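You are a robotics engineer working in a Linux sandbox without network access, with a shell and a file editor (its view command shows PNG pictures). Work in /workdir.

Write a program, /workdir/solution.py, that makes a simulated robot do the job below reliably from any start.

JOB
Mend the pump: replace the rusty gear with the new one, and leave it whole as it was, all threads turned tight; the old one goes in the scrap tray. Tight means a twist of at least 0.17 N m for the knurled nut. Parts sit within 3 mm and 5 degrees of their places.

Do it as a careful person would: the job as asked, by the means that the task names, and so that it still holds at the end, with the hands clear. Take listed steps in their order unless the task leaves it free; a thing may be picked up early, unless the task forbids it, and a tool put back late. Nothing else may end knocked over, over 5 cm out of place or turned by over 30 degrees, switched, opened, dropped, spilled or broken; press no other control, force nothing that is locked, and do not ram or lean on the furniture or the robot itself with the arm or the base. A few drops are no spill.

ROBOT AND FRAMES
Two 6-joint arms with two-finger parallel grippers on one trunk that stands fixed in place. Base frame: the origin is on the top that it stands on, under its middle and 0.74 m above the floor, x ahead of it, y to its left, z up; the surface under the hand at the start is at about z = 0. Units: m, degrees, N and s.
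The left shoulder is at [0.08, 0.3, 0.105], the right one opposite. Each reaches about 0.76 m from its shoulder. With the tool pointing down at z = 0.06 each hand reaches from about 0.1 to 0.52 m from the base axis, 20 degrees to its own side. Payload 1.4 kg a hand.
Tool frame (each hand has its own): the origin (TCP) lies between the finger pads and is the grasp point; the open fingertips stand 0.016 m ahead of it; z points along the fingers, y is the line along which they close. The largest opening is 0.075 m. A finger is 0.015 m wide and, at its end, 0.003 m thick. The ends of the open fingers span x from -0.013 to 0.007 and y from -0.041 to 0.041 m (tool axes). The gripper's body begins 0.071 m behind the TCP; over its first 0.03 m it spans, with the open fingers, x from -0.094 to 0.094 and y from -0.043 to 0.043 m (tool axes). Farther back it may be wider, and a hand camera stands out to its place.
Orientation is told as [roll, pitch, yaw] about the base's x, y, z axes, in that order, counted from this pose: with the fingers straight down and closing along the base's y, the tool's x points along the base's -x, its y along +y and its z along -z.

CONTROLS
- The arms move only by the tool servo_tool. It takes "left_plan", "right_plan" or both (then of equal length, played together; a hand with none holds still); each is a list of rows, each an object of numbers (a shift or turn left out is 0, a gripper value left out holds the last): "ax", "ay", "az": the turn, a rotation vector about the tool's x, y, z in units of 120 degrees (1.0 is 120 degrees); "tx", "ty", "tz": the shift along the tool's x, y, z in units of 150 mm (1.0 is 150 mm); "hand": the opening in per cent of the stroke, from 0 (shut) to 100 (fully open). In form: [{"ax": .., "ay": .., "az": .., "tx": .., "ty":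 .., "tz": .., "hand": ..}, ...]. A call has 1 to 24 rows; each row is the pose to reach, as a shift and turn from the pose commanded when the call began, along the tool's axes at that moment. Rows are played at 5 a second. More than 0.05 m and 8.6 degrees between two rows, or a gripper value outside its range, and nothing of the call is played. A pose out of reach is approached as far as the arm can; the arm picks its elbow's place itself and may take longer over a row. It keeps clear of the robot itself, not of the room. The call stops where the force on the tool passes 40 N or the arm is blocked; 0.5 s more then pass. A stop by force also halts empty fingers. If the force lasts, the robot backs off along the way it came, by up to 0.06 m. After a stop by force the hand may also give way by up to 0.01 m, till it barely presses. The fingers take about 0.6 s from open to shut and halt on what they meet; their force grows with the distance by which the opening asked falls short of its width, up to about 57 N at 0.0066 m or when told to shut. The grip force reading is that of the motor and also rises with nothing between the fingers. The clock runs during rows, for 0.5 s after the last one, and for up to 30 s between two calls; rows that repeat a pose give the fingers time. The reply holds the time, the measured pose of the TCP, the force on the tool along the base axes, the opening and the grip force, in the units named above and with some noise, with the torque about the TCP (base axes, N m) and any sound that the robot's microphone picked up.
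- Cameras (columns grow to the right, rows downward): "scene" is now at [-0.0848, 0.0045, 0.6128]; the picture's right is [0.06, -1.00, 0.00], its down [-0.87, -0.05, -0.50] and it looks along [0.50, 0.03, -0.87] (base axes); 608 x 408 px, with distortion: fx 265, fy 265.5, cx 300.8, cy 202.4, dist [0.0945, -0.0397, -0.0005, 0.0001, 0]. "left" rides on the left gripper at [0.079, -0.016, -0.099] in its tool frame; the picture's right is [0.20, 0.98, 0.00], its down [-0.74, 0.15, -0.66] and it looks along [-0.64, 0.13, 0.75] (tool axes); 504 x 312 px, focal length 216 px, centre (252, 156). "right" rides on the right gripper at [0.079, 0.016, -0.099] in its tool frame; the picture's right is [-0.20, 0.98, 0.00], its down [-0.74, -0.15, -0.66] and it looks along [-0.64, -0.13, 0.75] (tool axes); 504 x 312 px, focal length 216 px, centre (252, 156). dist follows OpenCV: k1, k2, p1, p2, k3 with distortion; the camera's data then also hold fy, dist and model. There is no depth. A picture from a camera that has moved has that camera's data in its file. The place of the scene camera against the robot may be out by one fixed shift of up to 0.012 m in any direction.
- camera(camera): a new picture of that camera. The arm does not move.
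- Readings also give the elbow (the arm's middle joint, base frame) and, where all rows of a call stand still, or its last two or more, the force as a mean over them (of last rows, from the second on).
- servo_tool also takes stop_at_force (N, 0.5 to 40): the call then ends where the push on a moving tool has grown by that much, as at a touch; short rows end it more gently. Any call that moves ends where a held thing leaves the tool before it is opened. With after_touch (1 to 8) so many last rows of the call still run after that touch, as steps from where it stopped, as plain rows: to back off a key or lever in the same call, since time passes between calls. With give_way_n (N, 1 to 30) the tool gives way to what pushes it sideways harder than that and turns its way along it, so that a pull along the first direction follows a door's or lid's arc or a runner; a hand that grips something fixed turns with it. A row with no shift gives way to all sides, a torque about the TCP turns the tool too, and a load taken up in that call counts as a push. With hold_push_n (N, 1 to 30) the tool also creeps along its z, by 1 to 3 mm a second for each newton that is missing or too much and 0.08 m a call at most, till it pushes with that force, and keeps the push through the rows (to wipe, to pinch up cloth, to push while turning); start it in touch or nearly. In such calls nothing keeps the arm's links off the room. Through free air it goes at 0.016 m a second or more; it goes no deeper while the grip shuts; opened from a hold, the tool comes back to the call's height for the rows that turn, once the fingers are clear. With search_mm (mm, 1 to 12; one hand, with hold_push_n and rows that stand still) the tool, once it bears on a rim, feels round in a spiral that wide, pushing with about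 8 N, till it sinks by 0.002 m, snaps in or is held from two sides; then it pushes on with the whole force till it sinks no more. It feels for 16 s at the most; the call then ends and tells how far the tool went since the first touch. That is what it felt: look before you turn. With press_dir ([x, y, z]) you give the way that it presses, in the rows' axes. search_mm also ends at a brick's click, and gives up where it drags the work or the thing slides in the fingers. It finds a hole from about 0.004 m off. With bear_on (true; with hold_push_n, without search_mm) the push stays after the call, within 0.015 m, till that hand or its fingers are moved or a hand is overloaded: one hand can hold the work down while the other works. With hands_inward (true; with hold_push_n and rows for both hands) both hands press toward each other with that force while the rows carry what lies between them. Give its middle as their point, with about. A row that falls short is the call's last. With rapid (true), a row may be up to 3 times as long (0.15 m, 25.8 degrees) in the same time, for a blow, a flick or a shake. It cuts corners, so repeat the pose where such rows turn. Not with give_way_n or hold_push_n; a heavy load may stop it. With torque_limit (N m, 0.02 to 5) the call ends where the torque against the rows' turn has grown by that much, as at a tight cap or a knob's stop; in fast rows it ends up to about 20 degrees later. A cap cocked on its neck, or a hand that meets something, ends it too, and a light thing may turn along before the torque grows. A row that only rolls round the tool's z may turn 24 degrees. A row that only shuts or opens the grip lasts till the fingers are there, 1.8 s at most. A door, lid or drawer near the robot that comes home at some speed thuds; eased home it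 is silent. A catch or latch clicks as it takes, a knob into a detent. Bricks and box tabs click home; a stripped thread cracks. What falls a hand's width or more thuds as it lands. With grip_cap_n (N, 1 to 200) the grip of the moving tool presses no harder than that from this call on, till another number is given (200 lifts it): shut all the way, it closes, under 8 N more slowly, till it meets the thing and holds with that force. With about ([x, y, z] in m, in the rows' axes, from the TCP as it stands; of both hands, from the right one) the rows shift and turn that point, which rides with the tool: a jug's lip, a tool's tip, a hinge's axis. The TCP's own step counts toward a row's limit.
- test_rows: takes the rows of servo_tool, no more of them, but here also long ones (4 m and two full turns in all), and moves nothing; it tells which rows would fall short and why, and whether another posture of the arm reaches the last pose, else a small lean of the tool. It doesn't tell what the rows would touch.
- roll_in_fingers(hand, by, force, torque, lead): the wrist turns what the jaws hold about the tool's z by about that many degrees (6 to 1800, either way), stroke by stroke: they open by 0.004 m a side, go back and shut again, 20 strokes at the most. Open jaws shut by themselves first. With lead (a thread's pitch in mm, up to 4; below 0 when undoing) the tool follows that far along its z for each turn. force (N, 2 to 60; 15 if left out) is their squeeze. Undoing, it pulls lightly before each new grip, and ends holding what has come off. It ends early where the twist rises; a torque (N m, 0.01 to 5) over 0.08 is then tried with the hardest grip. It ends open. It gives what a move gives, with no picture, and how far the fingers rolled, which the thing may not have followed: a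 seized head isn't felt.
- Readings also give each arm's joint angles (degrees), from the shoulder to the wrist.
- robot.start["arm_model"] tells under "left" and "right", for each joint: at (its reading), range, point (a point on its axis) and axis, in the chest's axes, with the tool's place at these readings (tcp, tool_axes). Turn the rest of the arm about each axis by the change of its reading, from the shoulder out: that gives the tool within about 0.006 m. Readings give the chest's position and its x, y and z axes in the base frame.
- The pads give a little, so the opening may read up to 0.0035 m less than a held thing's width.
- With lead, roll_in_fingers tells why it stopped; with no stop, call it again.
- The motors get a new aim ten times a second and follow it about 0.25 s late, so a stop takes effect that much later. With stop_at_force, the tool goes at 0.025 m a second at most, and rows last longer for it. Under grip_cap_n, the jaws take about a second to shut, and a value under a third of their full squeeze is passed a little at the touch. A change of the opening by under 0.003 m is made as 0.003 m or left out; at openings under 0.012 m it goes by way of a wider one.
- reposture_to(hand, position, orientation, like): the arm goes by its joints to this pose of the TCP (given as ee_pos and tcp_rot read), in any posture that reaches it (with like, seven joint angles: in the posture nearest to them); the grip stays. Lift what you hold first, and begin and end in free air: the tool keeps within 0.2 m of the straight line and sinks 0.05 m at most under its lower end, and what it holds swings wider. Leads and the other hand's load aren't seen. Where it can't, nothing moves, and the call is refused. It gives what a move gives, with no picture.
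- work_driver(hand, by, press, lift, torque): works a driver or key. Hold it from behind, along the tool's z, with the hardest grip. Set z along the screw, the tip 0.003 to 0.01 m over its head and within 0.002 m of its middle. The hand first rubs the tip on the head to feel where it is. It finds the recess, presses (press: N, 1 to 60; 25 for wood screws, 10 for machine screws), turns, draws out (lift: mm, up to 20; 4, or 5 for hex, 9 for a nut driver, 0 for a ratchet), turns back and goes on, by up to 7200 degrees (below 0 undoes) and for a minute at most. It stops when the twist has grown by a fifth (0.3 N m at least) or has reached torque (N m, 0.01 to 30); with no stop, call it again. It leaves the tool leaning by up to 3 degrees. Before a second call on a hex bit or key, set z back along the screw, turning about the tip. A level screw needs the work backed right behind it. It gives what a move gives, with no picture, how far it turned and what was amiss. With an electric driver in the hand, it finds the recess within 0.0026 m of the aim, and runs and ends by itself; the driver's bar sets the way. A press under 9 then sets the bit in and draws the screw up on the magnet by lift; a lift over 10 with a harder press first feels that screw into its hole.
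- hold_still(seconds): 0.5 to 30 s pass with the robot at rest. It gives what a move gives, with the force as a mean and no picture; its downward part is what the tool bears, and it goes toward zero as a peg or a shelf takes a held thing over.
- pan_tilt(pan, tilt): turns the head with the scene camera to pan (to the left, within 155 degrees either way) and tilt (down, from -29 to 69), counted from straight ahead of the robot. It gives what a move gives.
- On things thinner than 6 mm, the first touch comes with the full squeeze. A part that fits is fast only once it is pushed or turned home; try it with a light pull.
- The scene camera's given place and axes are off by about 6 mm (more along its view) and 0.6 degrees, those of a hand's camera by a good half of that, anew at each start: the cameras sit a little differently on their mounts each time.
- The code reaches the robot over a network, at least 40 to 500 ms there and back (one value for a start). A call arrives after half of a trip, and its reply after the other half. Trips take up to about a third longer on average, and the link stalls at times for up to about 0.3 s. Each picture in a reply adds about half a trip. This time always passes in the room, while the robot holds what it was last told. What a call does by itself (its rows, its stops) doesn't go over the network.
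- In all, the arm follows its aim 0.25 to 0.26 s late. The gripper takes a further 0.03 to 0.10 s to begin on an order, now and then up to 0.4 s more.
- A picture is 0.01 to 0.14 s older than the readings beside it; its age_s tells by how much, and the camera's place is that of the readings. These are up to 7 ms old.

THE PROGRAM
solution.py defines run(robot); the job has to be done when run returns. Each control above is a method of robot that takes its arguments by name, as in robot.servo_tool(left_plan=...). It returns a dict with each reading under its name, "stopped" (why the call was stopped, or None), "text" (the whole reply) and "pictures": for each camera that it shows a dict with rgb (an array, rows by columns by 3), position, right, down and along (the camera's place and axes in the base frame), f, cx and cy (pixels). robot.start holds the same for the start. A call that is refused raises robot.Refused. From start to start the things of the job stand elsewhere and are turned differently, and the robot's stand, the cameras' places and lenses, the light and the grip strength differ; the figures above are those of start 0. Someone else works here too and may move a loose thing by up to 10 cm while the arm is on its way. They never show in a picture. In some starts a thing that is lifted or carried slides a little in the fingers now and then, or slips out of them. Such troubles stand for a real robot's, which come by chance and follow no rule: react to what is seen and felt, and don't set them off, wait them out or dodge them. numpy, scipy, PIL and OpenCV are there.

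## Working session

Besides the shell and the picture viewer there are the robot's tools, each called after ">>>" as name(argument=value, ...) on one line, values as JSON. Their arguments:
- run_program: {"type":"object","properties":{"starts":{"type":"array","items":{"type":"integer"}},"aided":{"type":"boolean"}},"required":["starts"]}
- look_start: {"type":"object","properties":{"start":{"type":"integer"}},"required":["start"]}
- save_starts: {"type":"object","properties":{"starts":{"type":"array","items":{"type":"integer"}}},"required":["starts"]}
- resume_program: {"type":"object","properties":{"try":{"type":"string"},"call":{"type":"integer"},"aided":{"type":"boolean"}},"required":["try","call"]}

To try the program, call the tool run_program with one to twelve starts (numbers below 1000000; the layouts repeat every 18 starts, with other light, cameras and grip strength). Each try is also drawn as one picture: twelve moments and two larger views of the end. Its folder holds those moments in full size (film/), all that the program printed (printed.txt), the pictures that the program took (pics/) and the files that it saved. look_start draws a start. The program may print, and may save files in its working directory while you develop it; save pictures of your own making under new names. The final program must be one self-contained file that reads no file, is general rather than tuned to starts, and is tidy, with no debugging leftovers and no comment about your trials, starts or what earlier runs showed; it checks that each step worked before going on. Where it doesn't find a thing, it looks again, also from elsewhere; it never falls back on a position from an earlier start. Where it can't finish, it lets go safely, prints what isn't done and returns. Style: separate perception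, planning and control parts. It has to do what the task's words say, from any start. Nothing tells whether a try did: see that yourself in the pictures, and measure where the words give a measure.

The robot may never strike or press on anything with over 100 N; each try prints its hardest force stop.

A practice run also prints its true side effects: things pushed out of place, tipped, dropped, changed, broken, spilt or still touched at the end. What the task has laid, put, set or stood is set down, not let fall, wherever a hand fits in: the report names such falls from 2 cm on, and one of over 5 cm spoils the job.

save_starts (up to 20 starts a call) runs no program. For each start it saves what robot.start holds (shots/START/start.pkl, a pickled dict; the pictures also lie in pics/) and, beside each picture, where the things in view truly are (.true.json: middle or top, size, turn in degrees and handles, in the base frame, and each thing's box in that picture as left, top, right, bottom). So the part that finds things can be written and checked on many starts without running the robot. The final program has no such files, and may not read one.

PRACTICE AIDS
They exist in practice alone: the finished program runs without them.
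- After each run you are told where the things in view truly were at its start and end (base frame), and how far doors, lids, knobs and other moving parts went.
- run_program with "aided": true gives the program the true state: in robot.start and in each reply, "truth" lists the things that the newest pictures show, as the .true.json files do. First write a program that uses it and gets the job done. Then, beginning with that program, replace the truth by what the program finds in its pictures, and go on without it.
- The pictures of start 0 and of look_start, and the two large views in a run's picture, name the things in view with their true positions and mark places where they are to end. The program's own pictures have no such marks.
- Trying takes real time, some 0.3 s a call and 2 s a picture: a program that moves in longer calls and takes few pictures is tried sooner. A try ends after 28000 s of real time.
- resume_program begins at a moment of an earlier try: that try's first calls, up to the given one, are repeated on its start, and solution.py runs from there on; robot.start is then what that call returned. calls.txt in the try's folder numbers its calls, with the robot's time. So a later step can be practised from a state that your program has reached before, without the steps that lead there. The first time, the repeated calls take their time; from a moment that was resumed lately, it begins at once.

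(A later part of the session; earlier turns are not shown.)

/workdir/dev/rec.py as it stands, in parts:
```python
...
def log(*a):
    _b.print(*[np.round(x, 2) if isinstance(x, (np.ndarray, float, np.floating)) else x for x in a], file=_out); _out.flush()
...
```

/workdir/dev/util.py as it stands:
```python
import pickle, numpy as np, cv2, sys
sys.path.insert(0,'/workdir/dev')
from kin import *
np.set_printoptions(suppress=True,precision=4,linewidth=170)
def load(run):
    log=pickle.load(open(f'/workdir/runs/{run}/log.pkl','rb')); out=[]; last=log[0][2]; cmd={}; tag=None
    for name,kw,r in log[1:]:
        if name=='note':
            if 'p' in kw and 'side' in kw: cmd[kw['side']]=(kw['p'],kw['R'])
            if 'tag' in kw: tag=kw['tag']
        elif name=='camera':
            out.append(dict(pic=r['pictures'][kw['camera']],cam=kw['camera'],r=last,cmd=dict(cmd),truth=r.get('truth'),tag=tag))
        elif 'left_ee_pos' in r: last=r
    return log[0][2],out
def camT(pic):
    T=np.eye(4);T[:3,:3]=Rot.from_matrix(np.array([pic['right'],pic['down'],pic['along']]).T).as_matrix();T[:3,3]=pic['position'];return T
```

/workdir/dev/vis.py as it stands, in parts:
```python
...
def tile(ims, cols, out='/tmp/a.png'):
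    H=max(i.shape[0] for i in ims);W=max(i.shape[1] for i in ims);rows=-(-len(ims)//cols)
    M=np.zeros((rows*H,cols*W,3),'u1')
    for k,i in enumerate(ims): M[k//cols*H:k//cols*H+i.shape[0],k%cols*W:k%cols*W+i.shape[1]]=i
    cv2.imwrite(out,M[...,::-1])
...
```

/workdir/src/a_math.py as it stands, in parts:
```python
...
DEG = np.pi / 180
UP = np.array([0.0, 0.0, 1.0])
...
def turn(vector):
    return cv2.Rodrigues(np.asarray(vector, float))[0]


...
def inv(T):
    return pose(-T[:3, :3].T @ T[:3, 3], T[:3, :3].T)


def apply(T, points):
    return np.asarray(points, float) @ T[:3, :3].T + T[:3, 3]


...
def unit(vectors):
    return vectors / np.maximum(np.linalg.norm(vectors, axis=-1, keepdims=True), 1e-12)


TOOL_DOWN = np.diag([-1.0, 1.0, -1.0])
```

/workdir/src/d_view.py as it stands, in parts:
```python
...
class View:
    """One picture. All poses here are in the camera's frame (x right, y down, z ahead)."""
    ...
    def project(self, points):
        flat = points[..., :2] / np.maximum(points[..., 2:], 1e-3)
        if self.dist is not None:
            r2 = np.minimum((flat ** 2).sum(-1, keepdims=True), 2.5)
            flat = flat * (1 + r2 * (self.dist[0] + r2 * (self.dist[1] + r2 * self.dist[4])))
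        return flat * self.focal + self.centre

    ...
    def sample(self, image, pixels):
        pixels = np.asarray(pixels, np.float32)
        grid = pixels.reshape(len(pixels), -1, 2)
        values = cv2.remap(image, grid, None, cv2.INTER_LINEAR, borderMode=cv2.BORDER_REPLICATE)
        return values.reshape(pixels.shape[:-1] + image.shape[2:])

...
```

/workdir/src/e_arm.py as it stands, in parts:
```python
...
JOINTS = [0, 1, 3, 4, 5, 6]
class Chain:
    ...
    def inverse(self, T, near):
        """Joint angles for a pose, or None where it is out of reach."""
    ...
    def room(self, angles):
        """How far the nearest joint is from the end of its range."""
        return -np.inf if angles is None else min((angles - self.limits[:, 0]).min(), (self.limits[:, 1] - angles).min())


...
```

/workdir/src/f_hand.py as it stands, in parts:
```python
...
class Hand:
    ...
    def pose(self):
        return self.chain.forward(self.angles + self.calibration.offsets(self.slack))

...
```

```bash
cd /workdir && cat src/f_hand.py dev/rec.py dev/job0.py dev/build.sh
```

```text
# ======================================================================================
# Control: one hand
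# ======================================================================================

class Trouble(Exception):
    """A step that did not work."""


STROKE = 75 * MM
FRICTION = np.array([0.30, 0.60, 0.58, 0.42, 0.48, 0.42]) * DEG      # how far each joint trails its aim


class Hand:
    """Moves in true poses: it allows for the readings' errors and for the joints' friction."""

    def __init__(self, robot, side):
        self.robot, self.side = robot, side
        self.chain = Chain(robot.start, side)
        self.angles, self.slack = None, 0.0
        self.take(robot.start)
        self.aim, self.aim_known = self.angles.copy(), True
        self.calibration = Calibration(self.chain, self.find_mount(robot.start['pictures'][side]))

    # ---- readings

    def take(self, reply):
        self.reply = reply
        turned = Rotation.from_euler('xyz', reply[self.side + '_tcp_rot'], degrees=True).as_matrix()
        self.read = pose(reply[self.side + '_ee_pos'], turned @ TOOL_DOWN)
        rough = np.array(reply[self.side + '_joint angles'])[JOINTS] * DEG
        now, jacobian = self.chain.solve(rough)
        scale = 1 / np.r_[[0.04 * MM] * 3, [0.04 * DEG] * 9]
        angles = rough + np.linalg.lstsq(np.vstack([jacobian, np.eye(6)]) * scale[:, None],
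                                         np.r_[gap(now, self.read), np.zeros(6)] * scale, rcond=None)[0]
        if self.angles is not None:
            self.slack = float(np.clip(self.slack - (angles[0] - self.angles[0]) / (0.17 * DEG), -1, 1))
        self.angles = angles
        self.opening = reply[self.side + '_opening']
        self.force = np.array(reply[self.side + '_force'])
        self.text = reply['text']

    @property
    def pose(self):
        return self.chain.forward(self.angles + self.calibration.offsets(self.slack))

    # ---- the camera

    def find_mount(self, picture):
        """The camera's true pose on the tool, from where the fingers show."""
        view, gripper = View(picture), gripper_shape(self.opening)
        told = inv(view.told) @ self.read
        doubt = np.r_[[4 * MM] * 3, [0.3 * DEG] * 3]

        def fitter(T, shift):
            start = view.slid(T, shift, UP)
            return view.fit(gripper, told, np.eye(4), doubt, start=start, spreads=(3, 2, 1.5, 1, 0.7))

        T, score = view.search(gripper, [moved(told, (0, 0, z * MM)) for z in (-5, 0, 5)], 18, fitter)
        return inv(T if score > 0.35 else told)

    def look(self):
        view = View(self.robot.camera(camera=self.side)['pictures'][self.side])
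        mount = self.calibration.mount()
        view.blockers = [(gripper_shape(self.opening), inv(mount))]
        view.tool, view.place = inv(mount), self.pose @ mount
        return view

    # ---- motion

    def motor_angles(self, T, near=None):
        offsets = self.calibration.offsets(0)
        angles = self.chain.inverse(T, (self.angles if near is None else near) + offsets)
        return None if angles is None else angles - offsets

    def reaches(self, T, margin=1.2 * DEG):
        return self.chain.room(self.motor_angles(T)) > margin

    def send(self, aims, opening=None, **options):
        """Plays rows that aim the motors at these joint angles. True if all of them were played."""
        back = inv(self.chain.forward(self.aim))
        rows = []
        for angles in aims:
            step = back @ self.chain.forward(angles)
            values = np.r_[step[:3, 3] / 0.15, turn_vector(step[:3, :3]) / (120 * DEG)]
            rows.append(dict(zip(('tx', 'ty', 'tz', 'ax', 'ay', 'az'), map(float, values))))
            if opening is not None:
                rows[-1]['hand'] = float(np.clip(100 * opening / STROKE, 0, 100))
        self.take(self.robot.servo_tool(**{self.side + '_plan': rows}, **options))
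        whole = not self.reply['stopped'] and 'out of reach' not in self.text
        if whole and not {'hold_push_n', 'give_way_n'} & set(options):
            self.aim = np.array(aims[-1])
        else:
            self.lose_aim()
        return whole

    def lose_aim(self):
        self.aim, self.aim_known = self.angles.copy(), False

    def lead(self, path):
        """Aims that run ahead of a path of joint angles by what the friction holds back."""
        aims, aim, at = [], self.aim.copy(), self.angles.copy()
        way = -np.sign(self.slack) if abs(self.slack) > 0.5 else 0.0
        backlash = self.calibration.values[6]
        link = at[0] + self.slack * backlash
        for angles in path:
            angles = angles.copy()
            if abs(angles[0] - link) > 0.03 * DEG:
                way, link = np.sign(angles[0] - link), angles[0]
                angles[0] += way * backlash
            else:
                angles[0] = at[0]
            step = angles - at
            moving = np.abs(step) > 0.03 * DEG
            ahead = np.clip((aim - at) * np.sign(step), 0.8 * FRICTION, 1.6 * FRICTION)
            aim = np.where(moving, angles + np.sign(step) * ahead, aim)
            at = np.where(moving, angles, at)
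            aims.append(np.clip(aim, self.chain.limits[:, 0] + 0.1 * DEG, self.chain.limits[:, 1] - 0.1 * DEG))
        return aims

    def line(self, targets, speed, turning=35 * DEG, start=None):
        """Joint angles, row by row, along straight lines through these poses (speeds per second)."""
        path, here, near = [], self.pose if start is None else start, self.angles
        for target in targets:
            change = gap(here, target)
            count = int(np.ceil(5 * max(norm(change[:3]) / speed, norm(change[3:]) / turning, 0.01)))
            for share in np.arange(1, count + 1) / count:
                near = self.motor_angles(moved(here, change[:3] * share, change[3:] * share), near)
                if self.chain.room(near) < 0:
                    raise Trouble('a pose is out of reach')
                path.append(near)
            here = target
        return path

    def go(self, *targets, speed=0.12, opening=None, rest=1, **options):
        """Moves through the poses. False if the move was stopped."""
        before, path = self.angles, self.line(targets, speed)
        aims = self.lead(path)
        aims += aims[-1:] * rest
        for first in range(0, len(aims), 24):
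            if not self.send(aims[first:first + 24], opening, **options):
                return False
        return True

    def settle(self, target, within=0.4 * MM, tries=6, point=(0, 0, 0)):
        """Creeps up to a pose until this point of the tool is so near its place."""
        for _ in range(tries):
            error = gap(self.pose @ pose(point), target @ pose(point))
            if norm(error[:3] * (1, 1, 0.4)) < within and norm(error[3:]) < 0.6 * DEG:
                return True
            self.go(target, speed=0.04)
        return False

    def grip(self, opening, wait=2, **options):
        self.send([self.aim] * (1 + wait), opening, **options)

import pickle as _pickle, builtins as _b
_out = open('log.txt', 'w')
def log(*a):
    _b.print(*[np.round(x, 2) if isinstance(x, (np.ndarray, float, np.floating)) else x for x in a], file=_out); _out.flush()
np.set_printoptions(suppress=True, linewidth=200)
class _Rec:
    def __init__(s, robot):
        s._r = robot; s.start = robot.start; s.Refused = robot.Refused; s.log = [('start', {}, robot.start)]; s.n = 0
    def __getattr__(s, name):
        f = getattr(s._r, name)
        def g(**kw):
            r = f(**kw); s.n += 1; s.log.append((name, kw, r)); return r
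        return g
    def note(s, **kw): s.log.append(('note', kw, {}))
    def save(s): _pickle.dump(s.log, open('log.pkl', 'wb'))
def mmdeg(g): return np.r_[g[:3] / MM, g[3:] / DEG]
def brief(r):
    keep = [l for l in r['text'].split('\n') if not l.startswith(('left_', 'right_', 'chest', 'head', 'clock', 'left joints allow', 'right joints allow'))]
    return ' | '.join(keep) + (' STOPPED:' + str(r['stopped']) if r['stopped'] else '')
def run(robot):
    rec = _Rec(robot)
    try: main(rec)
    finally: rec.save()
class _P(_pickle.Pickler):
    def persistent_id(s, o):
        if isinstance(o, _Rec): return 'robot'
        if isinstance(o, type) and globals().get(o.__name__) is o and o.__module__ == __name__: return 'class ' + o.__name__
class _U(_pickle.Unpickler):
    def persistent_load(s, p): return s.robot if p == 'robot' else globals()[p[6:]]
def checkpoint(robot, name, obj):
    log('CHECKPOINT', name, 'call', robot.n)
    with open(f'cp_{name}.pkl', 'wb') as f: _P(f).dump((robot.n, obj))
def restore(robot, run, name):
    u = _U(open(f'/workdir/runs/{run}/cp_{name}.pkl', 'rb')); u.robot = robot
    robot.n, obj = u.load(); robot.log += [('skipped', {}, {})] * robot.n
    return obj
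def catch_up(robot, hands, run, upto):
    old = [e for e in _pickle.load(open(f'/workdir/runs/{run}/log.pkl', 'rb')) if e[0] != 'note']
    for name, kw, r in old[robot.n + 1:upto + 1]:
        robot.log.append((name, kw, r))
        for H in hands:
            if name == 'servo_tool' and H.side + '_plan' in kw:
                w = kw[H.side + '_plan'][-1]
                step = pose(np.array([w['tx'], w['ty'], w['tz']]) * .15, turn(np.array([w['ax'], w['ay'], w['az']]) * 120 * DEG))
                H.aim = H.chain.inverse(H.chain.forward(H.aim) @ step, np.array(r[H.side + '_joint angles'])[JOINTS] * DEG)
            if H.side + '_ee_pos' in r: H.take(r)
    robot.n = upto
def down(position, yaw, lean=0.0):
    return pose(position, turn([0, 0, yaw]) @ TOOL_DOWN @ turn([0, lean, 0]))
SEAT = dict(plate=pose([0,0,.046]), cover=pose([0,0,.051]), nutA=pose([0,.05,.061]), nutB=pose([0,-.05,.061]), sprocket=pose([0,.015,.074]))
LOFTS = dict(plate=plate_lofts(), cover=cover_lofts(), nutA=nut_lofts(), nutB=nut_lofts(), sprocket=sprocket_lofts())
def pump_shape(parts): return Shape(housing_lofts() + [l for p in parts for l in placed(LOFTS[p], SEAT[p])])
class Job:
    def __init__(s, robot):
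        s.robot = robot; s.L = Hand(robot, 'left')
        T = {t['name']: t for t in robot.start['truth']}
        s.pump = pose(T['pump cover']['centre'][:2] + [0]); s.parts = list(SEAT)
    def sight(s, wide=False, learn=False, tag=''):
        L = s.L; view = L.look(); shape = pump_shape(s.parts); exp = inv(view.place) @ s.pump
        if wide:
            fitter = lambda T, d: view.fit(shape, exp, np.eye(4), np.r_[[.01]*3, [.06]*3], start=view.swung(T, d, (0,0,.04)), spreads=(4,3,2,1.5,1,.7))
            T, sc = view.search(shape, [spin(a*DEG) @ exp for a in (-4,0,4)], 36, fitter, blur=2.0)
        else:
            T, sc = view.fit(shape, exp, view.tool, np.r_[[1.5*MM]*3, [.4*DEG]*3])
        log(s.robot.n, 'sight', tag, sc, mmdeg(gap(s.pump, view.place @ T)))
        s.robot.note(tag=tag, T=T, tool=view.tool, place=view.place, parts=list(s.parts), opening=L.opening)
        if learn:
            s.pump = L.calibration.add('pump', s.pump, (.01,.01,2*DEG), L.angles, L.slack, T)
            log('   cal', L.calibration.values[:7]/DEG, mmdeg(L.calibration.values[7:]), s.pump[:2,3]/MM, yaw_of(s.pump)/DEG)
        s.seen = L.pose @ L.calibration.mount() @ T
        return s.seen
    def state(s, tag):
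        L = s.L; log(s.robot.n, tag, 'at', mmdeg(gap(down((0,0,0), 0), inv(s.seen) @ L.pose))[:3], 'F', L.force, 'M', L.reply['left_moment'], 'o', L.opening/MM, L.reply['left_finger_force'], 'lag', (L.aim-L.angles)/DEG, brief(L.reply))
    def over(s, rel, hover, tag):
        L = s.L
        for k in range(2):
            tgt = s.seen @ pose([0,0,hover]) @ rel
            L.go(tgt)
            errs = [mmdeg(gap(L.pose, tgt))]
            for i in range(2 if k else 0):
                L.go(tgt, speed=.04); errs.append(mmdeg(gap(L.pose, tgt)))
            log('   settle', *[e[:3].round(1) for e in errs], errs[-1][3:])
            s.sight(tag=tag)

    def truth(s, name):
        r = s.robot.log[[i for i, e in enumerate(s.robot.log) if e[0] == 'camera'][-1]][2]
        return [(t['centre'], t['yaw'], t['tilt']) for t in r.get('truth', []) if name in t['name'] and 'centre' in t]
    def arc(s, centre, yaw0, yaw1, z0, z1, step=20*DEG):
        L = s.L; n = int(np.ceil(abs(yaw1-yaw0)/step)); path = []; near = L.angles
        for k in np.arange(1, n+1)/n:
            near = L.motor_angles(centre @ down((0,0,z0+(z1-z0)*k), yaw0+(yaw1-yaw0)*k), near); path.append(near)
        aims = L.lead(path)
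        return aims + aims[-1:]
    def unscrew(s, y):
        L = s.L
        rel = down((0,y,.0905), -110*DEG)
        L.grip(.034); s.over(rel, .022, 'nut')
        L.go(s.seen @ rel, speed=.03); s.state('down')
        centre = s.seen @ pose([0,y,0]); z = .0905
        for k in range(20):
            L.grip(0, wait=0); z0 = (inv(s.seen) @ L.pose)[2,3]
            L.send(s.arc(centre, -110*DEG, 70*DEG, z+.001, z+(.007 if k > 10 else .002)), rapid=True); s.state('turned')
            if (inv(s.seen) @ L.pose)[2,3] > z0 + .004: break
            z += .000625
            L.send([L.motor_angles(centre @ down((0,0,z), 70*DEG))]*2, .034)
            L.send(s.arc(centre, 70*DEG, -110*DEG, z, z), rapid=True)
        L.go(moved(L.pose, (0,0,.02)), speed=.02); s.state('lift')
    def shots(s, tag, views):
        for p, yaw in views:
            s.L.go(s.pump @ down(p, yaw*DEG)); s.sight(tag=tag)
    def put(s, spot, opening, high=.125, tag='put'):
        L = s.L
        top = spot.copy(); top[2,3] = high
        L.go(top, moved(spot, (0,0,.012))); L.look(); s.robot.note(tag=tag)
        L.go(moved(spot, (0,0,-.004)), speed=.015); s.state('touch'); L.look()
        L.grip(opening); s.state('open')
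        L.go(moved(spot, (0,0,.025)), speed=.05); L.look(); log('   truth', s.truth(''))
        L.go(top); L.look()
    def held(s, shape, guess, view=None):
        L = s.L; view = view or L.look()
        T, sc = view.fit(shape, view.tool @ guess, view.tool, np.r_[2*MM, .5*MM, 1*MM, .7*DEG, 2*DEG, 5*DEG])
        return inv(view.tool) @ T, sc
    def both(s, shape, guess, tag=''):
        L = s.L; view = L.look()
        H, sc = s.held(shape, guess, view)
        pump = pump_shape(s.parts)
        T, sp = view.fit(pump, inv(view.place) @ s.pump, view.tool, np.r_[[1.5*MM]*3, [.4*DEG]*3], others=[(shape, view.tool @ H)])
        s.seen = view.place @ T
        s.robot.note(tag=tag, T=T, tool=view.tool, place=view.place, parts=list(s.parts), opening=L.opening, held=H)
        log(s.robot.n, 'both', tag, sc, sp, 'held', mmdeg(gap(guess, H)), 'rel', mmdeg(gap(np.eye(4), inv(T) @ view.tool @ H)))
        return H
    def standing(s, shape, guess, yaws):
        view = s.L.look(); back = inv(view.place)
        def fitter(T, d):
            T = view.slid(T, d, back[:3,2])
            return view.fit(shape, T, pose(T[:3,3], back[:3,:3]), np.r_[4*MM,4*MM,.5*MM,.1*DEG,.1*DEG,6*DEG])
        T, sc = view.search(shape, [back @ guess @ spin(a*DEG) for a in yaws], 14, fitter)
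        W = view.place @ T; log(s.robot.n, 'standing', sc, W[:3,3]/MM, yaw_of(W)/DEG); return W
    def settle(s, tgt, within=.5*MM, tries=6):
        L = s.L; errs = []
        for k in range(tries):
            L.go(tgt, speed=.04); e = gap(L.pose, tgt); errs.append(mmdeg(e)[:3].round(1))
            if norm(e[:2]) < within and abs(e[2]) < 1.2*MM: break
        log('   settle', *errs, mmdeg(e)[3:])
#!/bin/bash
cd /workdir; cat src/[a-f]*.py dev/rec.py "$@" > solution.py; python3 -c "import ast;ast.parse(open('solution.py').read())"
```

```bash
cd /workdir && cat dev/vis.py dev/show.py dev/exp8.py; ls shots/0 shots/0/pics; cat shots/0/pics/000_scene.true.json 2>/dev/null | head -150
```

```text
import sys; sys.path.insert(0,'/workdir/dev')
import glob, pickle
for _f in sorted(glob.glob('/workdir/src/*.py')): exec(compile(open(_f).read(),_f,'exec'))
from util import load
np.set_printoptions(suppress=True,precision=4,linewidth=170)
def draw(view, bodies, s=3, crop=None, rot=True, blockers=True, label=None, g=.7):
    im=cv2.resize(((view.rgb/255.)**g*255).astype('u1'),None,fx=s,fy=s,interpolation=cv2.INTER_CUBIC)
    cols=[(0,255,0),(255,0,255),(255,255,0),(0,255,255),(255,80,80),(255,255,255)]
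    for k,(sh,T) in enumerate(bodies):
        idx=view.visible(sh,T,[b for j,b in enumerate(bodies) if j!=k],blockers)
        for u,v in (view.project(apply(T,sh.points[idx]))+.5)*s-.5:
            u,v=int(round(u)),int(round(v)); im[v:v+(2 if s>3 else 1),u:u+2]=cols[k%6]
    if rot: im=im[::-1,::-1]
    if crop is not None:
        x0,y0,x1,y1=[int(c*s) for c in crop]; im=im[y0:y1,x0:x1]
    im=np.ascontiguousarray(im)
    if label: cv2.putText(im,label,(4,14),cv2.FONT_HERSHEY_SIMPLEX,.45,(255,255,0),1,cv2.LINE_AA)
    return im
def tile(ims, cols, out='/tmp/a.png'):
    H=max(i.shape[0] for i in ims);W=max(i.shape[1] for i in ims);rows=-(-len(ims)//cols)
    M=np.zeros((rows*H,cols*W,3),'u1')
    for k,i in enumerate(ims): M[k//cols*H:k//cols*H+i.shape[0],k%cols*W:k%cols*W+i.shape[1]]=i
    cv2.imwrite(out,M[...,::-1])
def read_pose(r,side):
    return pose(r[side+'_ee_pos'],Rotation.from_euler('xyz',r[side+'_tcp_rot'],degrees=True).as_matrix()@TOOL_DOWN)
import sys,glob,os,cv2,numpy as np
run=sys.argv[1]; nums=[int(x) for x in sys.argv[2].split(',')]; s=float(sys.argv[3]); crop=[int(x) for x in sys.argv[4].split(',')]; cols=int(sys.argv[5]) if len(sys.argv)>5 else 3
import pickle
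log=[e for e in pickle.load(open(glob.glob(f'/workdir/runs/{run}*/log.pkl')[0],'rb')) if e[0]!='note']
ims=[]
for n in nums:
    pics=log[n][2]['pictures']; cam=log[n][1].get('camera','scene'); im=pics[cam]['rgb']
    if cam!='scene': im=im[::-1,::-1]
    im=im[crop[1]:crop[3],crop[0]:crop[2]]
    im=cv2.resize(((im/255.)**.7*255).astype('u1'),None,fx=s,fy=s,interpolation=cv2.INTER_CUBIC)
    cv2.putText(im,str(n),(4,16),cv2.FONT_HERSHEY_SIMPLEX,.55,(255,255,0),1,cv2.LINE_AA);ims.append(im)
H=max(i.shape[0] for i in ims);W=max(i.shape[1] for i in ims);rows=-(-len(ims)//cols)
M=np.zeros((rows*H,cols*W,3),'u1')
for k,i in enumerate(ims): M[k//cols*H:k//cols*H+i.shape[0],k%cols*W:k%cols*W+i.shape[1]]=i
cv2.imwrite('/tmp/a.png',M[...,::-1])
def main(robot):
    J, H = restore(robot, '012_start2', 'end'); L = J.L
    gear = Shape(gear_lofts())
    seat = pose([0,-.015,.026])
    def at(h, d=(0,0)): return J.seen @ pose([*d, h]) @ seat @ inv(H)
    def rel(tag):
        log(robot.n, tag, mmdeg(gap(seat, inv(J.seen) @ L.pose @ H)), 'F', L.force, 'lag', (L.aim-L.angles)/DEG, brief(L.reply))
        return (inv(J.seen) @ L.pose @ H)[2,3] - .026
    H = H @ pose([0,0,.0007]); H0 = H
    L.go(at(.03))
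    for trial, d in enumerate([(0,0), (0,0), (0,0), (.001,0), (0,.001), (-.002,0), (0,-.0015), (.001,.001), (0,.001), (-.002,0), (0,-.0015), (.002,0)]):
        log('TRIAL', d)
        L.go(at(.027, d), speed=.03); H = J.both(gear, H0, 'hover'); J.settle(at(.024, d), tries=2)
        L.go(at(.014, d), speed=.012); z = rel('down')
        if z > .0175:
            if trial < 8:
              for radius in (.004, .007):
                a = np.arange(1, 24) * 2*np.pi/10
                path = [L.motor_angles(at(.013, np.array(d) + min(1, (k+1)/6, (22-k)/4)*radius*np.array([np.cos(t), np.sin(t)]))) for k, t in enumerate(a)]
                L.send(path); z = rel('wiggle')
                if z < .0175: break
            else:
                L.send([L.aim]*3, hold_push_n=5, search_mm=4); z = rel('search')
        if z < .0175:
            L.go(at(-.004), speed=.02); rel('seat'); J.both(gear, H0, 'seated'); log('   truth', J.truth('gear'))
        L.go(at(.030), speed=.03); rel('up')
        if not L.aim_known:
            T = L.chain.forward(L.angles)
            L.take(robot.reposture_to(hand='left', position=list(T[:3,3]), orientation=list(Rotation.from_matrix(T[:3,:3] @ TOOL_DOWN).as_euler('xyz', degrees=True))))
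            L.aim = L.chain.inverse(T, L.angles); L.aim_known = True; rel('resync')
    checkpoint(robot, 'end', (J, H))
shots/0:
pics
start.pkl

shots/0/pics:
000_left.json
000_left.png
000_left.true.json
000_right.json
000_right.png
000_right.true.json
000_scene.json
000_scene.png
000_scene.true.json
{"time_s": 0.0, "things": [{"name": "new gear", "centre": [0.226, -0.095, 0.018], "size": [0.036, 0.034, 0.035], "yaw": 155.0, "tilt": 0, "foot_top_z": [0.0, 0.035], "box": [342, 210, 358, 226]}, {"name": "brass wear plate", "centre": [0.34, 0.15, 0.049], "size": [0.126, 0.056, 0.005], "yaw": -90.0, "tilt": 0, "foot_top_z": [0.046, 0.051], "box": [233, 169, 281, 177]}, {"name": "pump cover", "centre": [0.34, 0.15, 0.062], "size": [0.126, 0.05, 0.022], "yaw": -90.0, "tilt": 0, "foot_top_z": [0.051, 0.073], "box": [232, 158, 281, 176]}, {"name": "knurled nut", "centre": [0.34, 0.2, 0.073], "size": [0.024, 0.024, 0.024], "yaw": -90.0, "tilt": 0, "foot_top_z": [0.061, 0.085], "box": [229, 154, 241, 167]}, {"name": "knurled nut", "centre": [0.34, 0.1, 0.073], "size": [0.024, 0.024, 0.024], "yaw": -90.0, "tilt": 0, "foot_top_z": [0.061, 0.085], "box": [270, 156, 280, 169]}, {"name": "drive sprocket", "centre": [0.34, 0.165, 0.079], "size": [0.034, 0.034, 0.011], "yaw": -90.0, "tilt": 0, "foot_top_z": [0.074, 0.085], "box": [241, 154, 256, 166]}, {"name": "scrap tray", "top": [0.36, -0.16, 0.004], "size": [0.108, 0.138], "yaw": -90.0}, {"name": "ribbed rest", "centre": [0.37, 0.385, 0.009], "size": [0.11, 0.16, 0.017], "yaw": -90.0, "tilt": 0, "foot_top_z": [0.0, 0.017], "box": [148, 141, 204, 191]}, {"name": "scrap tray", "centre": [0.36, -0.16, 0.015], "size": [0.12, 0.15, 0.03], "yaw": -90.0, "tilt": 0, "foot_top_z": [0.0, 0.03], "box": [349, 149, 401, 202]}, {"name": "leaflet",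 "centre": [0.578, 0.244, 0.133], "size": [0.42, 0.193, 0.265], "yaw": -85.0, "tilt": 0, "foot_top_z": [0.0, 0.265], "box": [139, 7, 306, 140]}]}
```

View /workdir/start0/pics/000_scene.png

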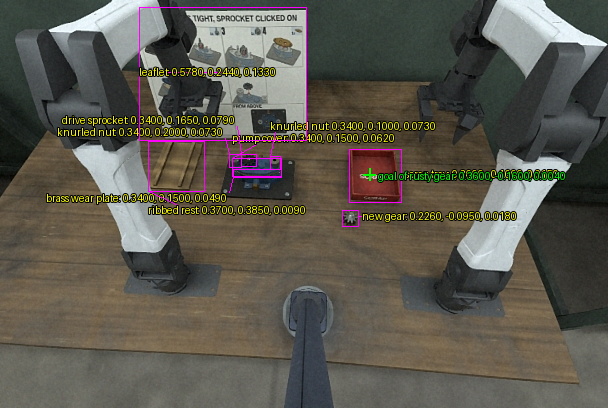

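>>> save_starts(starts=[18,19,20,21,22,23,24,25,26,27,28,29,30,31,32,33,34,35,36,37])

```text
shots/18: start.pkl, pics/000_scene.true.json, pics/000_right.true.json, pics/000_left.true.json
shots/19: start.pkl, pics/000_scene.true.json, pics/000_right.true.json, pics/000_left.true.json
shots/20: start.pkl, pics/000_scene.true.json, pics/000_right.true.json, pics/000_left.true.json
shots/21: start.pkl, pics/000_scene.true.json, pics/000_right.true.json, pics/000_left.true.json
shots/22: start.pkl, pics/000_scene.true.json, pics/000_right.true.json, pics/000_left.true.json
shots/23: start.pkl, pics/000_scene.true.json, pics/000_right.true.json, pics/000_left.true.json
shots/24: start.pkl, pics/000_scene.true.json, pics/000_right.true.json, pics/000_left.true.json
shots/25: start.pkl, pics/000_scene.true.json, pics/000_right.true.json, pics/000_left.true.json
shots/26: start.pkl, pics/000_scene.true.json, pics/000_right.true.json, pics/000_left.true.json
shots/27: start.pkl, pics/000_scene.true.json, pics/000_right.true.json, pics/000_left.true.json
shots/28: start.pkl, pics/000_scene.true.json, pics/000_right.true.json, pics/000_left.true.json
shots/29: start.pkl, pics/000_scene.true.json, pics/000_right.true.json, pics/000_left.true.json
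shots/30: start.pkl, pics/000_scene.true.json, pics/000_right.true.json, pics/000_left.true.json
shots/31: start.pkl, pics/000_scene.true.json, pics/000_right.true.json, pics/000_left.true.json
shots/32: start.pkl, pics/000_scene.true.json, pics/000_right.true.json, pics/000_left.true.json
shots/33: start.pkl, pics/000_scene.true.json, pics/000_right.true.json, pics/000_left.true.json
shots/34: start.pkl, pics/000_scene.true.json, pics/000_right.true.json, pics/000_left.true.json
shots/35: start.pkl, pics/000_scene.true.json, pics/000_right.true.json, pics/000_left.true.json
shots/36: start.pkl, pics/000_scene.true.json, pics/000_right.true.json, pics/000_left.true.json
shots/37: start.pkl, pics/000_scene.true.json, pics/000_right.true.json, pics/000_left.true.json
```

>>> save_starts(starts=[38,39,40,41,42,43,44,45,46,47,48,49,50,51,52,53])

```text
shots/38: start.pkl, pics/000_scene.true.json, pics/000_right.true.json, pics/000_left.true.json
shots/39: start.pkl, pics/000_scene.true.json, pics/000_right.true.json, pics/000_left.true.json
shots/40: start.pkl, pics/000_scene.true.json, pics/000_right.true.json, pics/000_left.true.json
shots/41: start.pkl, pics/000_scene.true.json, pics/000_right.true.json, pics/000_left.true.json
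shots/42: start.pkl, pics/000_scene.true.json, pics/000_right.true.json, pics/000_left.true.json
shots/43: start.pkl, pics/000_scene.true.json, pics/000_right.true.json, pics/000_left.true.json
shots/44: start.pkl, pics/000_scene.true.json, pics/000_right.true.json, pics/000_left.true.json
shots/45: start.pkl, pics/000_scene.true.json, pics/000_right.true.json, pics/000_left.true.json
shots/46: start.pkl, pics/000_scene.true.json, pics/000_right.true.json, pics/000_left.true.json
shots/47: start.pkl, pics/000_scene.true.json, pics/000_right.true.json, pics/000_left.true.json
shots/48: start.pkl, pics/000_scene.true.json, pics/000_right.true.json, pics/000_left.true.json
shots/49: start.pkl, pics/000_scene.true.json, pics/000_right.true.json, pics/000_left.true.json
shots/50: start.pkl, pics/000_scene.true.json, pics/000_right.true.json, pics/000_left.true.json
shots/51: start.pkl, pics/000_scene.true.json, pics/000_right.true.json, pics/000_left.true.json
shots/52: start.pkl, pics/000_scene.true.json, pics/000_right.true.json, pics/000_left.true.json
shots/53: start.pkl, pics/000_scene.true.json, pics/000_right.true.json, pics/000_left.true.json
```

```bash
cd /workdir && cat dev/util.py; cat > /tmp/m.py <<'E'
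import cv2,numpy as np,pickle
ims=[]
for s in range(18):
    d=pickle.load(open(f'/workdir/shots/{s}/start.pkl','rb'))
    im=d['pictures']['scene']['rgb'][90:290,110:470].copy()
    cv2.putText(im,str(s),(4,16),cv2.FONT_HERSHEY_SIMPLEX,.55,(255,255,0),1,cv2.LINE_AA);ims.append(im)
M=np.vstack([np.hstack(ims[k:k+4]+[ims[0]*0]*(4-len(ims[k:k+4]))) for k in range(0,18,4)])
cv2.imwrite('/tmp/a.png',M[...,::-1])
E
python3 /tmp/m.py
```

```text
import pickle, numpy as np, cv2, sys
sys.path.insert(0,'/workdir/dev')
from kin import *
np.set_printoptions(suppress=True,precision=4,linewidth=170)
def load(run):
    log=pickle.load(open(f'/workdir/runs/{run}/log.pkl','rb')); out=[]; last=log[0][2]; cmd={}; tag=None
    for name,kw,r in log[1:]:
        if name=='note':
            if 'p' in kw and 'side' in kw: cmd[kw['side']]=(kw['p'],kw['R'])
            if 'tag' in kw: tag=kw['tag']
        elif name=='camera':
            out.append(dict(pic=r['pictures'][kw['camera']],cam=kw['camera'],r=last,cmd=dict(cmd),truth=r.get('truth'),tag=tag))
        elif 'left_ee_pos' in r: last=r
    return log[0][2],out
def camT(pic):
    T=np.eye(4);T[:3,:3]=Rot.from_matrix(np.array([pic['right'],pic['down'],pic['along']]).T).as_matrix();T[:3,3]=pic['position'];return T
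```

View /tmp/a.png

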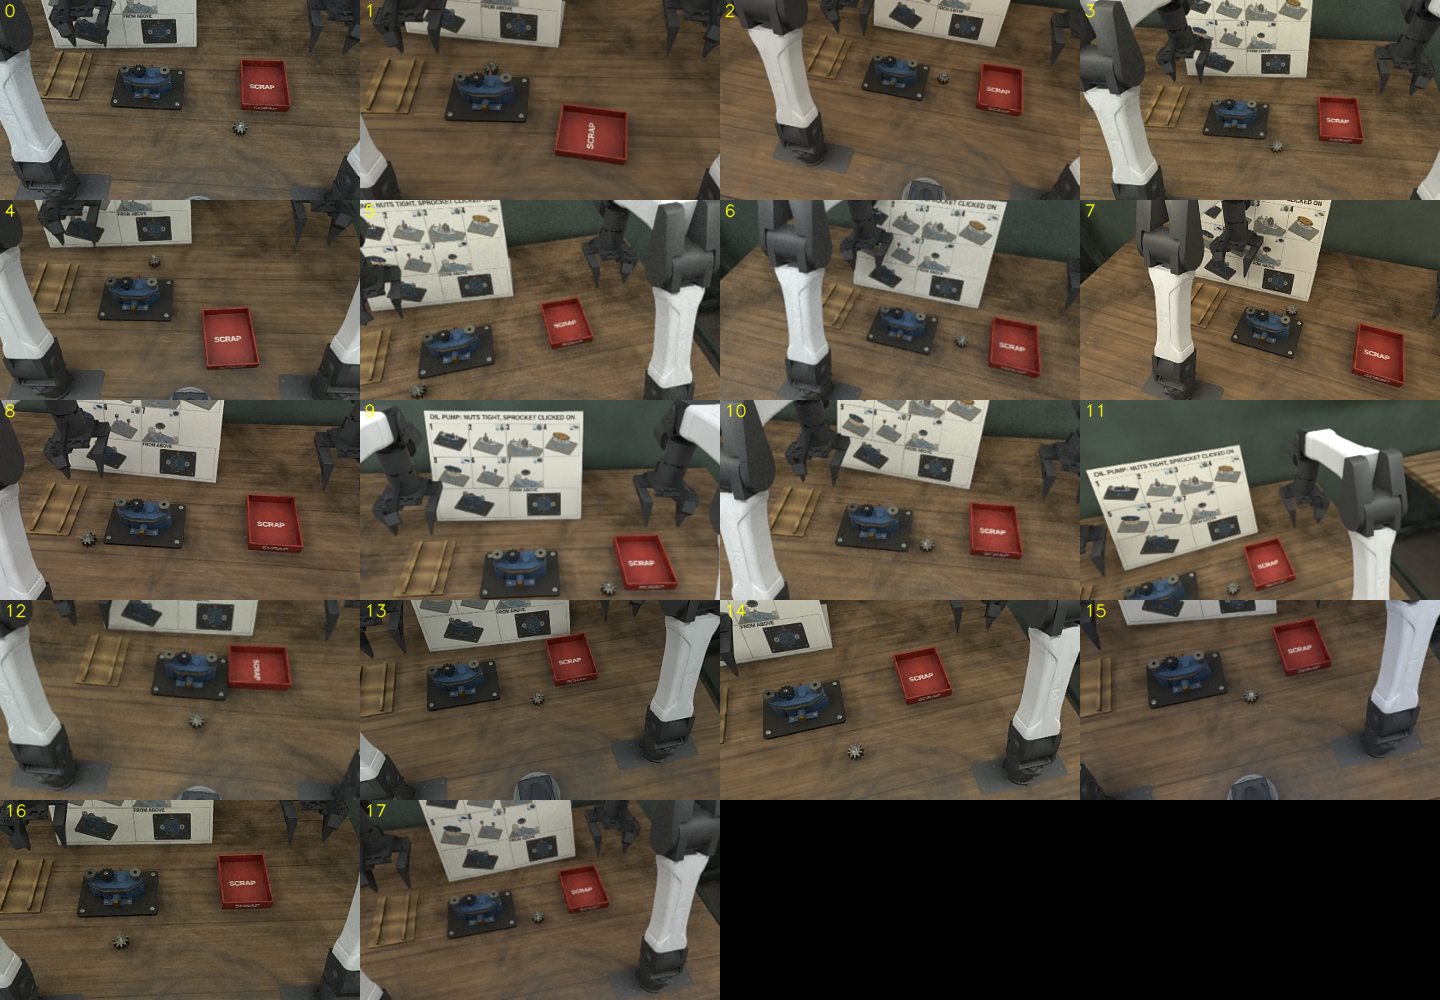

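```bash
cd /workdir && cat > /tmp/r.py <<'E'
exec(open('/workdir/dev/vis.py').read())
import json
st=pickle.load(open('/workdir/shots/0/start.pkl','rb'))
C=Chain(st,'left'); print(C.limits/DEG, C.foot)
q0=np.array(st['left_joint angles'])[JOINTS]*DEG
def down(p,yaw,lean):
    out=unit(np.r_[np.array(p[:2])-C.foot,0]); ax=np.cross(out,UP)
    return pose(p,turn(ax*lean)@turn([0,0,yaw])@TOOL_DOWN)
for p in [(0.36,-0.16),(0.33,-0.13),(0.36,-0.26),(0.44,-0.24),(0.286,-0.159),(0.286,-0.26),(0.178,-0.09),(0.34,0.0),(0.2,0.0)]:
  az=np.arctan2(p[1]-C.foot[1],p[0]-C.foot[0])
  for z in (0.04,0.09,0.14):
    row=[]
    for dy in (-90,-45,0,45,90):
        best=None
        for lean in range(0,61,2):
            q=q0.copy(); q[0]=az; q[5]=0
            q=C.inverse(down((*p,z),az+dy*DEG,lean*DEG),q)
            if C.room(q)>4*DEG: best=lean;break
        row.append(best)
    print(p,z,'az',round(az/DEG),row)
for s in range(18):
    T=json.load(open(f'/workdir/shots/{s}/pics/000_scene.true.json'))['things']
    d={t['name']:t for t in T if 'centre' in t}
    print(s,*[(k[:6],d[k]['centre'][:2],d[k]['yaw']) for k in ('pump cover','new gear','scrap tray','ribbed rest','leaflet') if k in d])
E
python3 /tmp/r.py
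```

```text
[[-148.  173.]
 [ -88.  118.]
 [   2.  175.]
 [ -88.   88.]
 [   2.  178.]
 [-118.  118.]] [0.0599 0.2999]
(0.36, -0.16) 0.04 az -57 [None, 18, 22, 18, 12]
(0.36, -0.16) 0.09 az -57 [None, 24, 26, 24, 16]
(0.36, -0.16) 0.14 az -57 [None, 28, 32, 28, 22]
(0.33, -0.13) 0.04 az -58 [None, 10, 12, 10, 4]
(0.33, -0.13) 0.09 az -58 [None, 14, 18, 14, 8]
(0.33, -0.13) 0.14 az -58 [None, 20, 24, 20, 14]
(0.36, -0.26) 0.04 az -62 [None, 38, 40, 38, 32]
(0.36, -0.26) 0.09 az -62 [None, 42, 44, 42, 36]
(0.36, -0.26) 0.14 az -62 [None, 48, 50, 48, 40]
(0.44, -0.24) 0.04 az -55 [None, 44, 46, 44, 38]
(0.44, -0.24) 0.09 az -55 [None, 48, 50, 48, 40]
(0.44, -0.24) 0.14 az -55 [None, 52, 56, 52, 46]
(0.286, -0.159) 0.04 az -64 [None, 10, 14, 10, 4]
(0.286, -0.159) 0.09 az -64 [None, 16, 18, 16, 10]
(0.286, -0.159) 0.14 az -64 [None, 22, 24, 22, 16]
(0.286, -0.26) 0.04 az -68 [None, None, 34, 32, 24]
(0.286, -0.26) 0.09 az -68 [None, None, 38, 36, 28]
(0.286, -0.26) 0.14 az -68 [None, None, 44, 40, 34]
(0.178, -0.09) 0.04 az -73 [None, None, 0, 0, 0]
(0.178, -0.09) 0.09 az -73 [None, None, 0, 0, 0]
(0.178, -0.09) 0.14 az -73 [None, None, 8, 6, 4]
(0.34, 0.0) 0.04 az -47 [None, 0, 0, 0, 0]
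(0.34, 0.0) 0.09 az -47 [None, 0, 2, 0, 0]
(0.34, 0.0) 0.14 az -47 [None, 8, 8, 8, 4]
(0.2, 0.0) 0.04 az -65 [None, 0, 0, 0, 0]
(0.2, 0.0) 0.09 az -65 [None, 0, 0, 0, 0]
(0.2, 0.0) 0.14 az -65 [None, 0, 0, 0, 0]
0 ('pump c', [0.34, 0.15], -90.0) ('new ge', [0.226, -0.095], 155.0) ('scrap ', [0.36, -0.16], -90.0) ('ribbed', [0.37, 0.385], -90.0) ('leafle', [0.578, 0.244], -85.0)
1 ('pump c', [0.34, 0.15], -90.0) ('new ge', [0.427, 0.154], 35.0) ('scrap ', [0.244, -0.094], -7.0) ('ribbed', [0.37, 0.385], -90.0) ('leafle', [0.628, 0.184], -96.0)
2 ('pump c', [0.34, 0.15], -90.0) ('new ge', [0.362, 0.007], 58.0) ('scrap ', [0.36, -0.16], -90.0) ('ribbed', [0.37, 0.385], -90.0) ('leafle', [0.632, 0.069], -91.0)
3 ('pump c', [0.34, 0.15], -90.0) ('new ge', [0.25, 0.02], -172.0) ('scrap ', [0.36, -0.16], -90.0) ('ribbed', [0.37, 0.385], -90.0) ('leafle', [0.62, 0.153], -86.0)
4 ('pump c', [0.29, 0.15], -90.0) ('new ge', [0.414, 0.114], 41.0) ('scrap ', [0.178, -0.09], -86.0) ('ribbed', [0.32, 0.385], -90.0) ('leafle', [0.574, 0.225], -86.0)
5 ('pump c', [0.34, 0.15], -90.0) ('new ge', [0.239, 0.238], -14.0) ('scrap ', [0.36, -0.16], -90.0) ('ribbed', [0.37, 0.385], -90.0) ('leafle', [0.616, 0.18], -94.0)
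6 ('pump c', [0.29, 0.15], -90.0) ('new ge', [0.287, -0.022], -128.0) ('scrap ', [0.31, -0.16], -90.0) ('ribbed', [0.32, 0.385], -90.0) ('leafle', [0.519, 0.154], -90.0)
7 ('pump c', [0.29, 0.15], -90.0) ('new ge', [0.38, 0.1], 161.0) ('scrap ', [0.31, -0.16], -90.0) ('ribbed', [0.32, 0.385], -90.0) ('leafle', [0.527, 0.274], -88.0)
8 ('pump c', [0.34, 0.15], -90.0) ('new ge', [0.279, 0.276], -150.0) ('scrap ', [0.36, -0.16], -90.0) ('ribbed', [0.37, 0.385], -90.0) ('leafle', [0.599, 0.185], -93.0)
9 ('pump c', [0.34, 0.05], -90.0) ('new ge', [0.286, -0.159], 51.0) ('scrap ', [0.36, -0.26], -90.0) ('ribbed', [0.37, 0.285], -90.0) ('leafle', [0.623, 0.087], -91.0)
10 ('pump c', [0.34, 0.15], -90.0) ('new ge', [0.294, 0.01], 116.0) ('scrap ', [0.36, -0.16], -90.0) ('ribbed', [0.37, 0.385], -90.0) ('leafle', [0.629, 0.093], -98.0)
11 ('pump c', [0.34, 0.15], -90.0) ('new ge', [0.308, -0.04], -119.0) ('scrap ', [0.36, -0.16], -90.0) ('ribbed', [0.37, 0.385], -90.0) ('leafle', [0.584, 0.05], -86.0)
12 ('pump c', [0.34, 0.05], -90.0) ('new ge', [0.208, 0.023], -103.0) ('scrap ', [0.376, -0.121], -178.0) ('ribbed', [0.37, 0.285], -90.0) ('leafle', [0.583, 0.102], -88.0)
13 ('pump c', [0.34, 0.15], -90.0) ('new ge', [0.25, -0.045], -71.0) ('scrap ', [0.36, -0.16], -90.0) ('ribbed', [0.37, 0.385], -90.0) ('leafle', [0.56, 0.023], -93.0)
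14 ('pump c', [0.34, 0.15], -90.0) ('new ge', [0.187, 0.044], 98.0) ('scrap ', [0.36, -0.16], -90.0) ('ribbed', [0.37, 0.385], -90.0) ('leafle', [0.624, 0.267], -91.0)
15 ('pump c', [0.34, 0.1], -90.0) ('new ge', [0.245, -0.048], -146.0) ('scrap ', [0.36, -0.21], -90.0) ('ribbed', [0.37, 0.335], -90.0) ('leafle', [0.625, 0.015], -97.0)
16 ('pump c', [0.34, 0.15], -90.0) ('new ge', [0.203, 0.134], 157.0) ('scrap ', [0.36, -0.16], -90.0) ('ribbed', [0.37, 0.385], -90.0) ('leafle', [0.599, 0.116], -90.0)
17 ('pump c', [0.34, 0.1], -90.0) ('new ge', [0.288, -0.058], -115.0) ('scrap ', [0.36, -0.21], -90.0) ('ribbed', [0.37, 0.335], -90.0) ('leafle', [0.59, -0.012], -86.0)
```

```bash
cd /workdir && cat > /tmp/c.py <<'E'
exec(open('/workdir/dev/vis.py').read())
ims=[]
for s in (1,7,12,15,24,33):
    st=pickle.load(open(f'/workdir/shots/{s}/start.pkl','rb')); v=View(st['pictures']['scene'])
    xs,ys=np.meshgrid(np.arange(.6,.05,-.002),np.arange(.55,-.35,-.002),indexing='ij')
    P=apply(inv(v.told),np.dstack([xs,ys,xs*0+.008]))
    top=v.sample(v.rgb,v.project(P))
    L=np.log(cv2.GaussianBlur(top,(0,0),1)+6)
    F=np.dstack([L.mean(2),L[...,0]-L[...,1],L[...,1]-L[...,2]])
    med=np.median(F[70:220,100:380].reshape(-1,3),0); print(s,med)
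    F=F-med
    ims+= [top.astype('u1'),np.clip(128+np.dstack([F[...,1]*500,F[...,0]*0,F[...,2]*500]),0,255).astype('u1'),np.clip(128+F[...,[0,0,0]]*150,0,255).astype('u1')]
tile(ims,3)
E
python3 /tmp/c.py
```

```text
1 [4.3395 0.1925 0.2853]
7 [4.4302 0.2204 0.3344]
12 [4.4086 0.1595 0.2744]
15 [4.3771 0.1702 0.2198]
24 [4.3237 0.1835 0.2695]
33 [4.5233 0.1694 0.2987]
```

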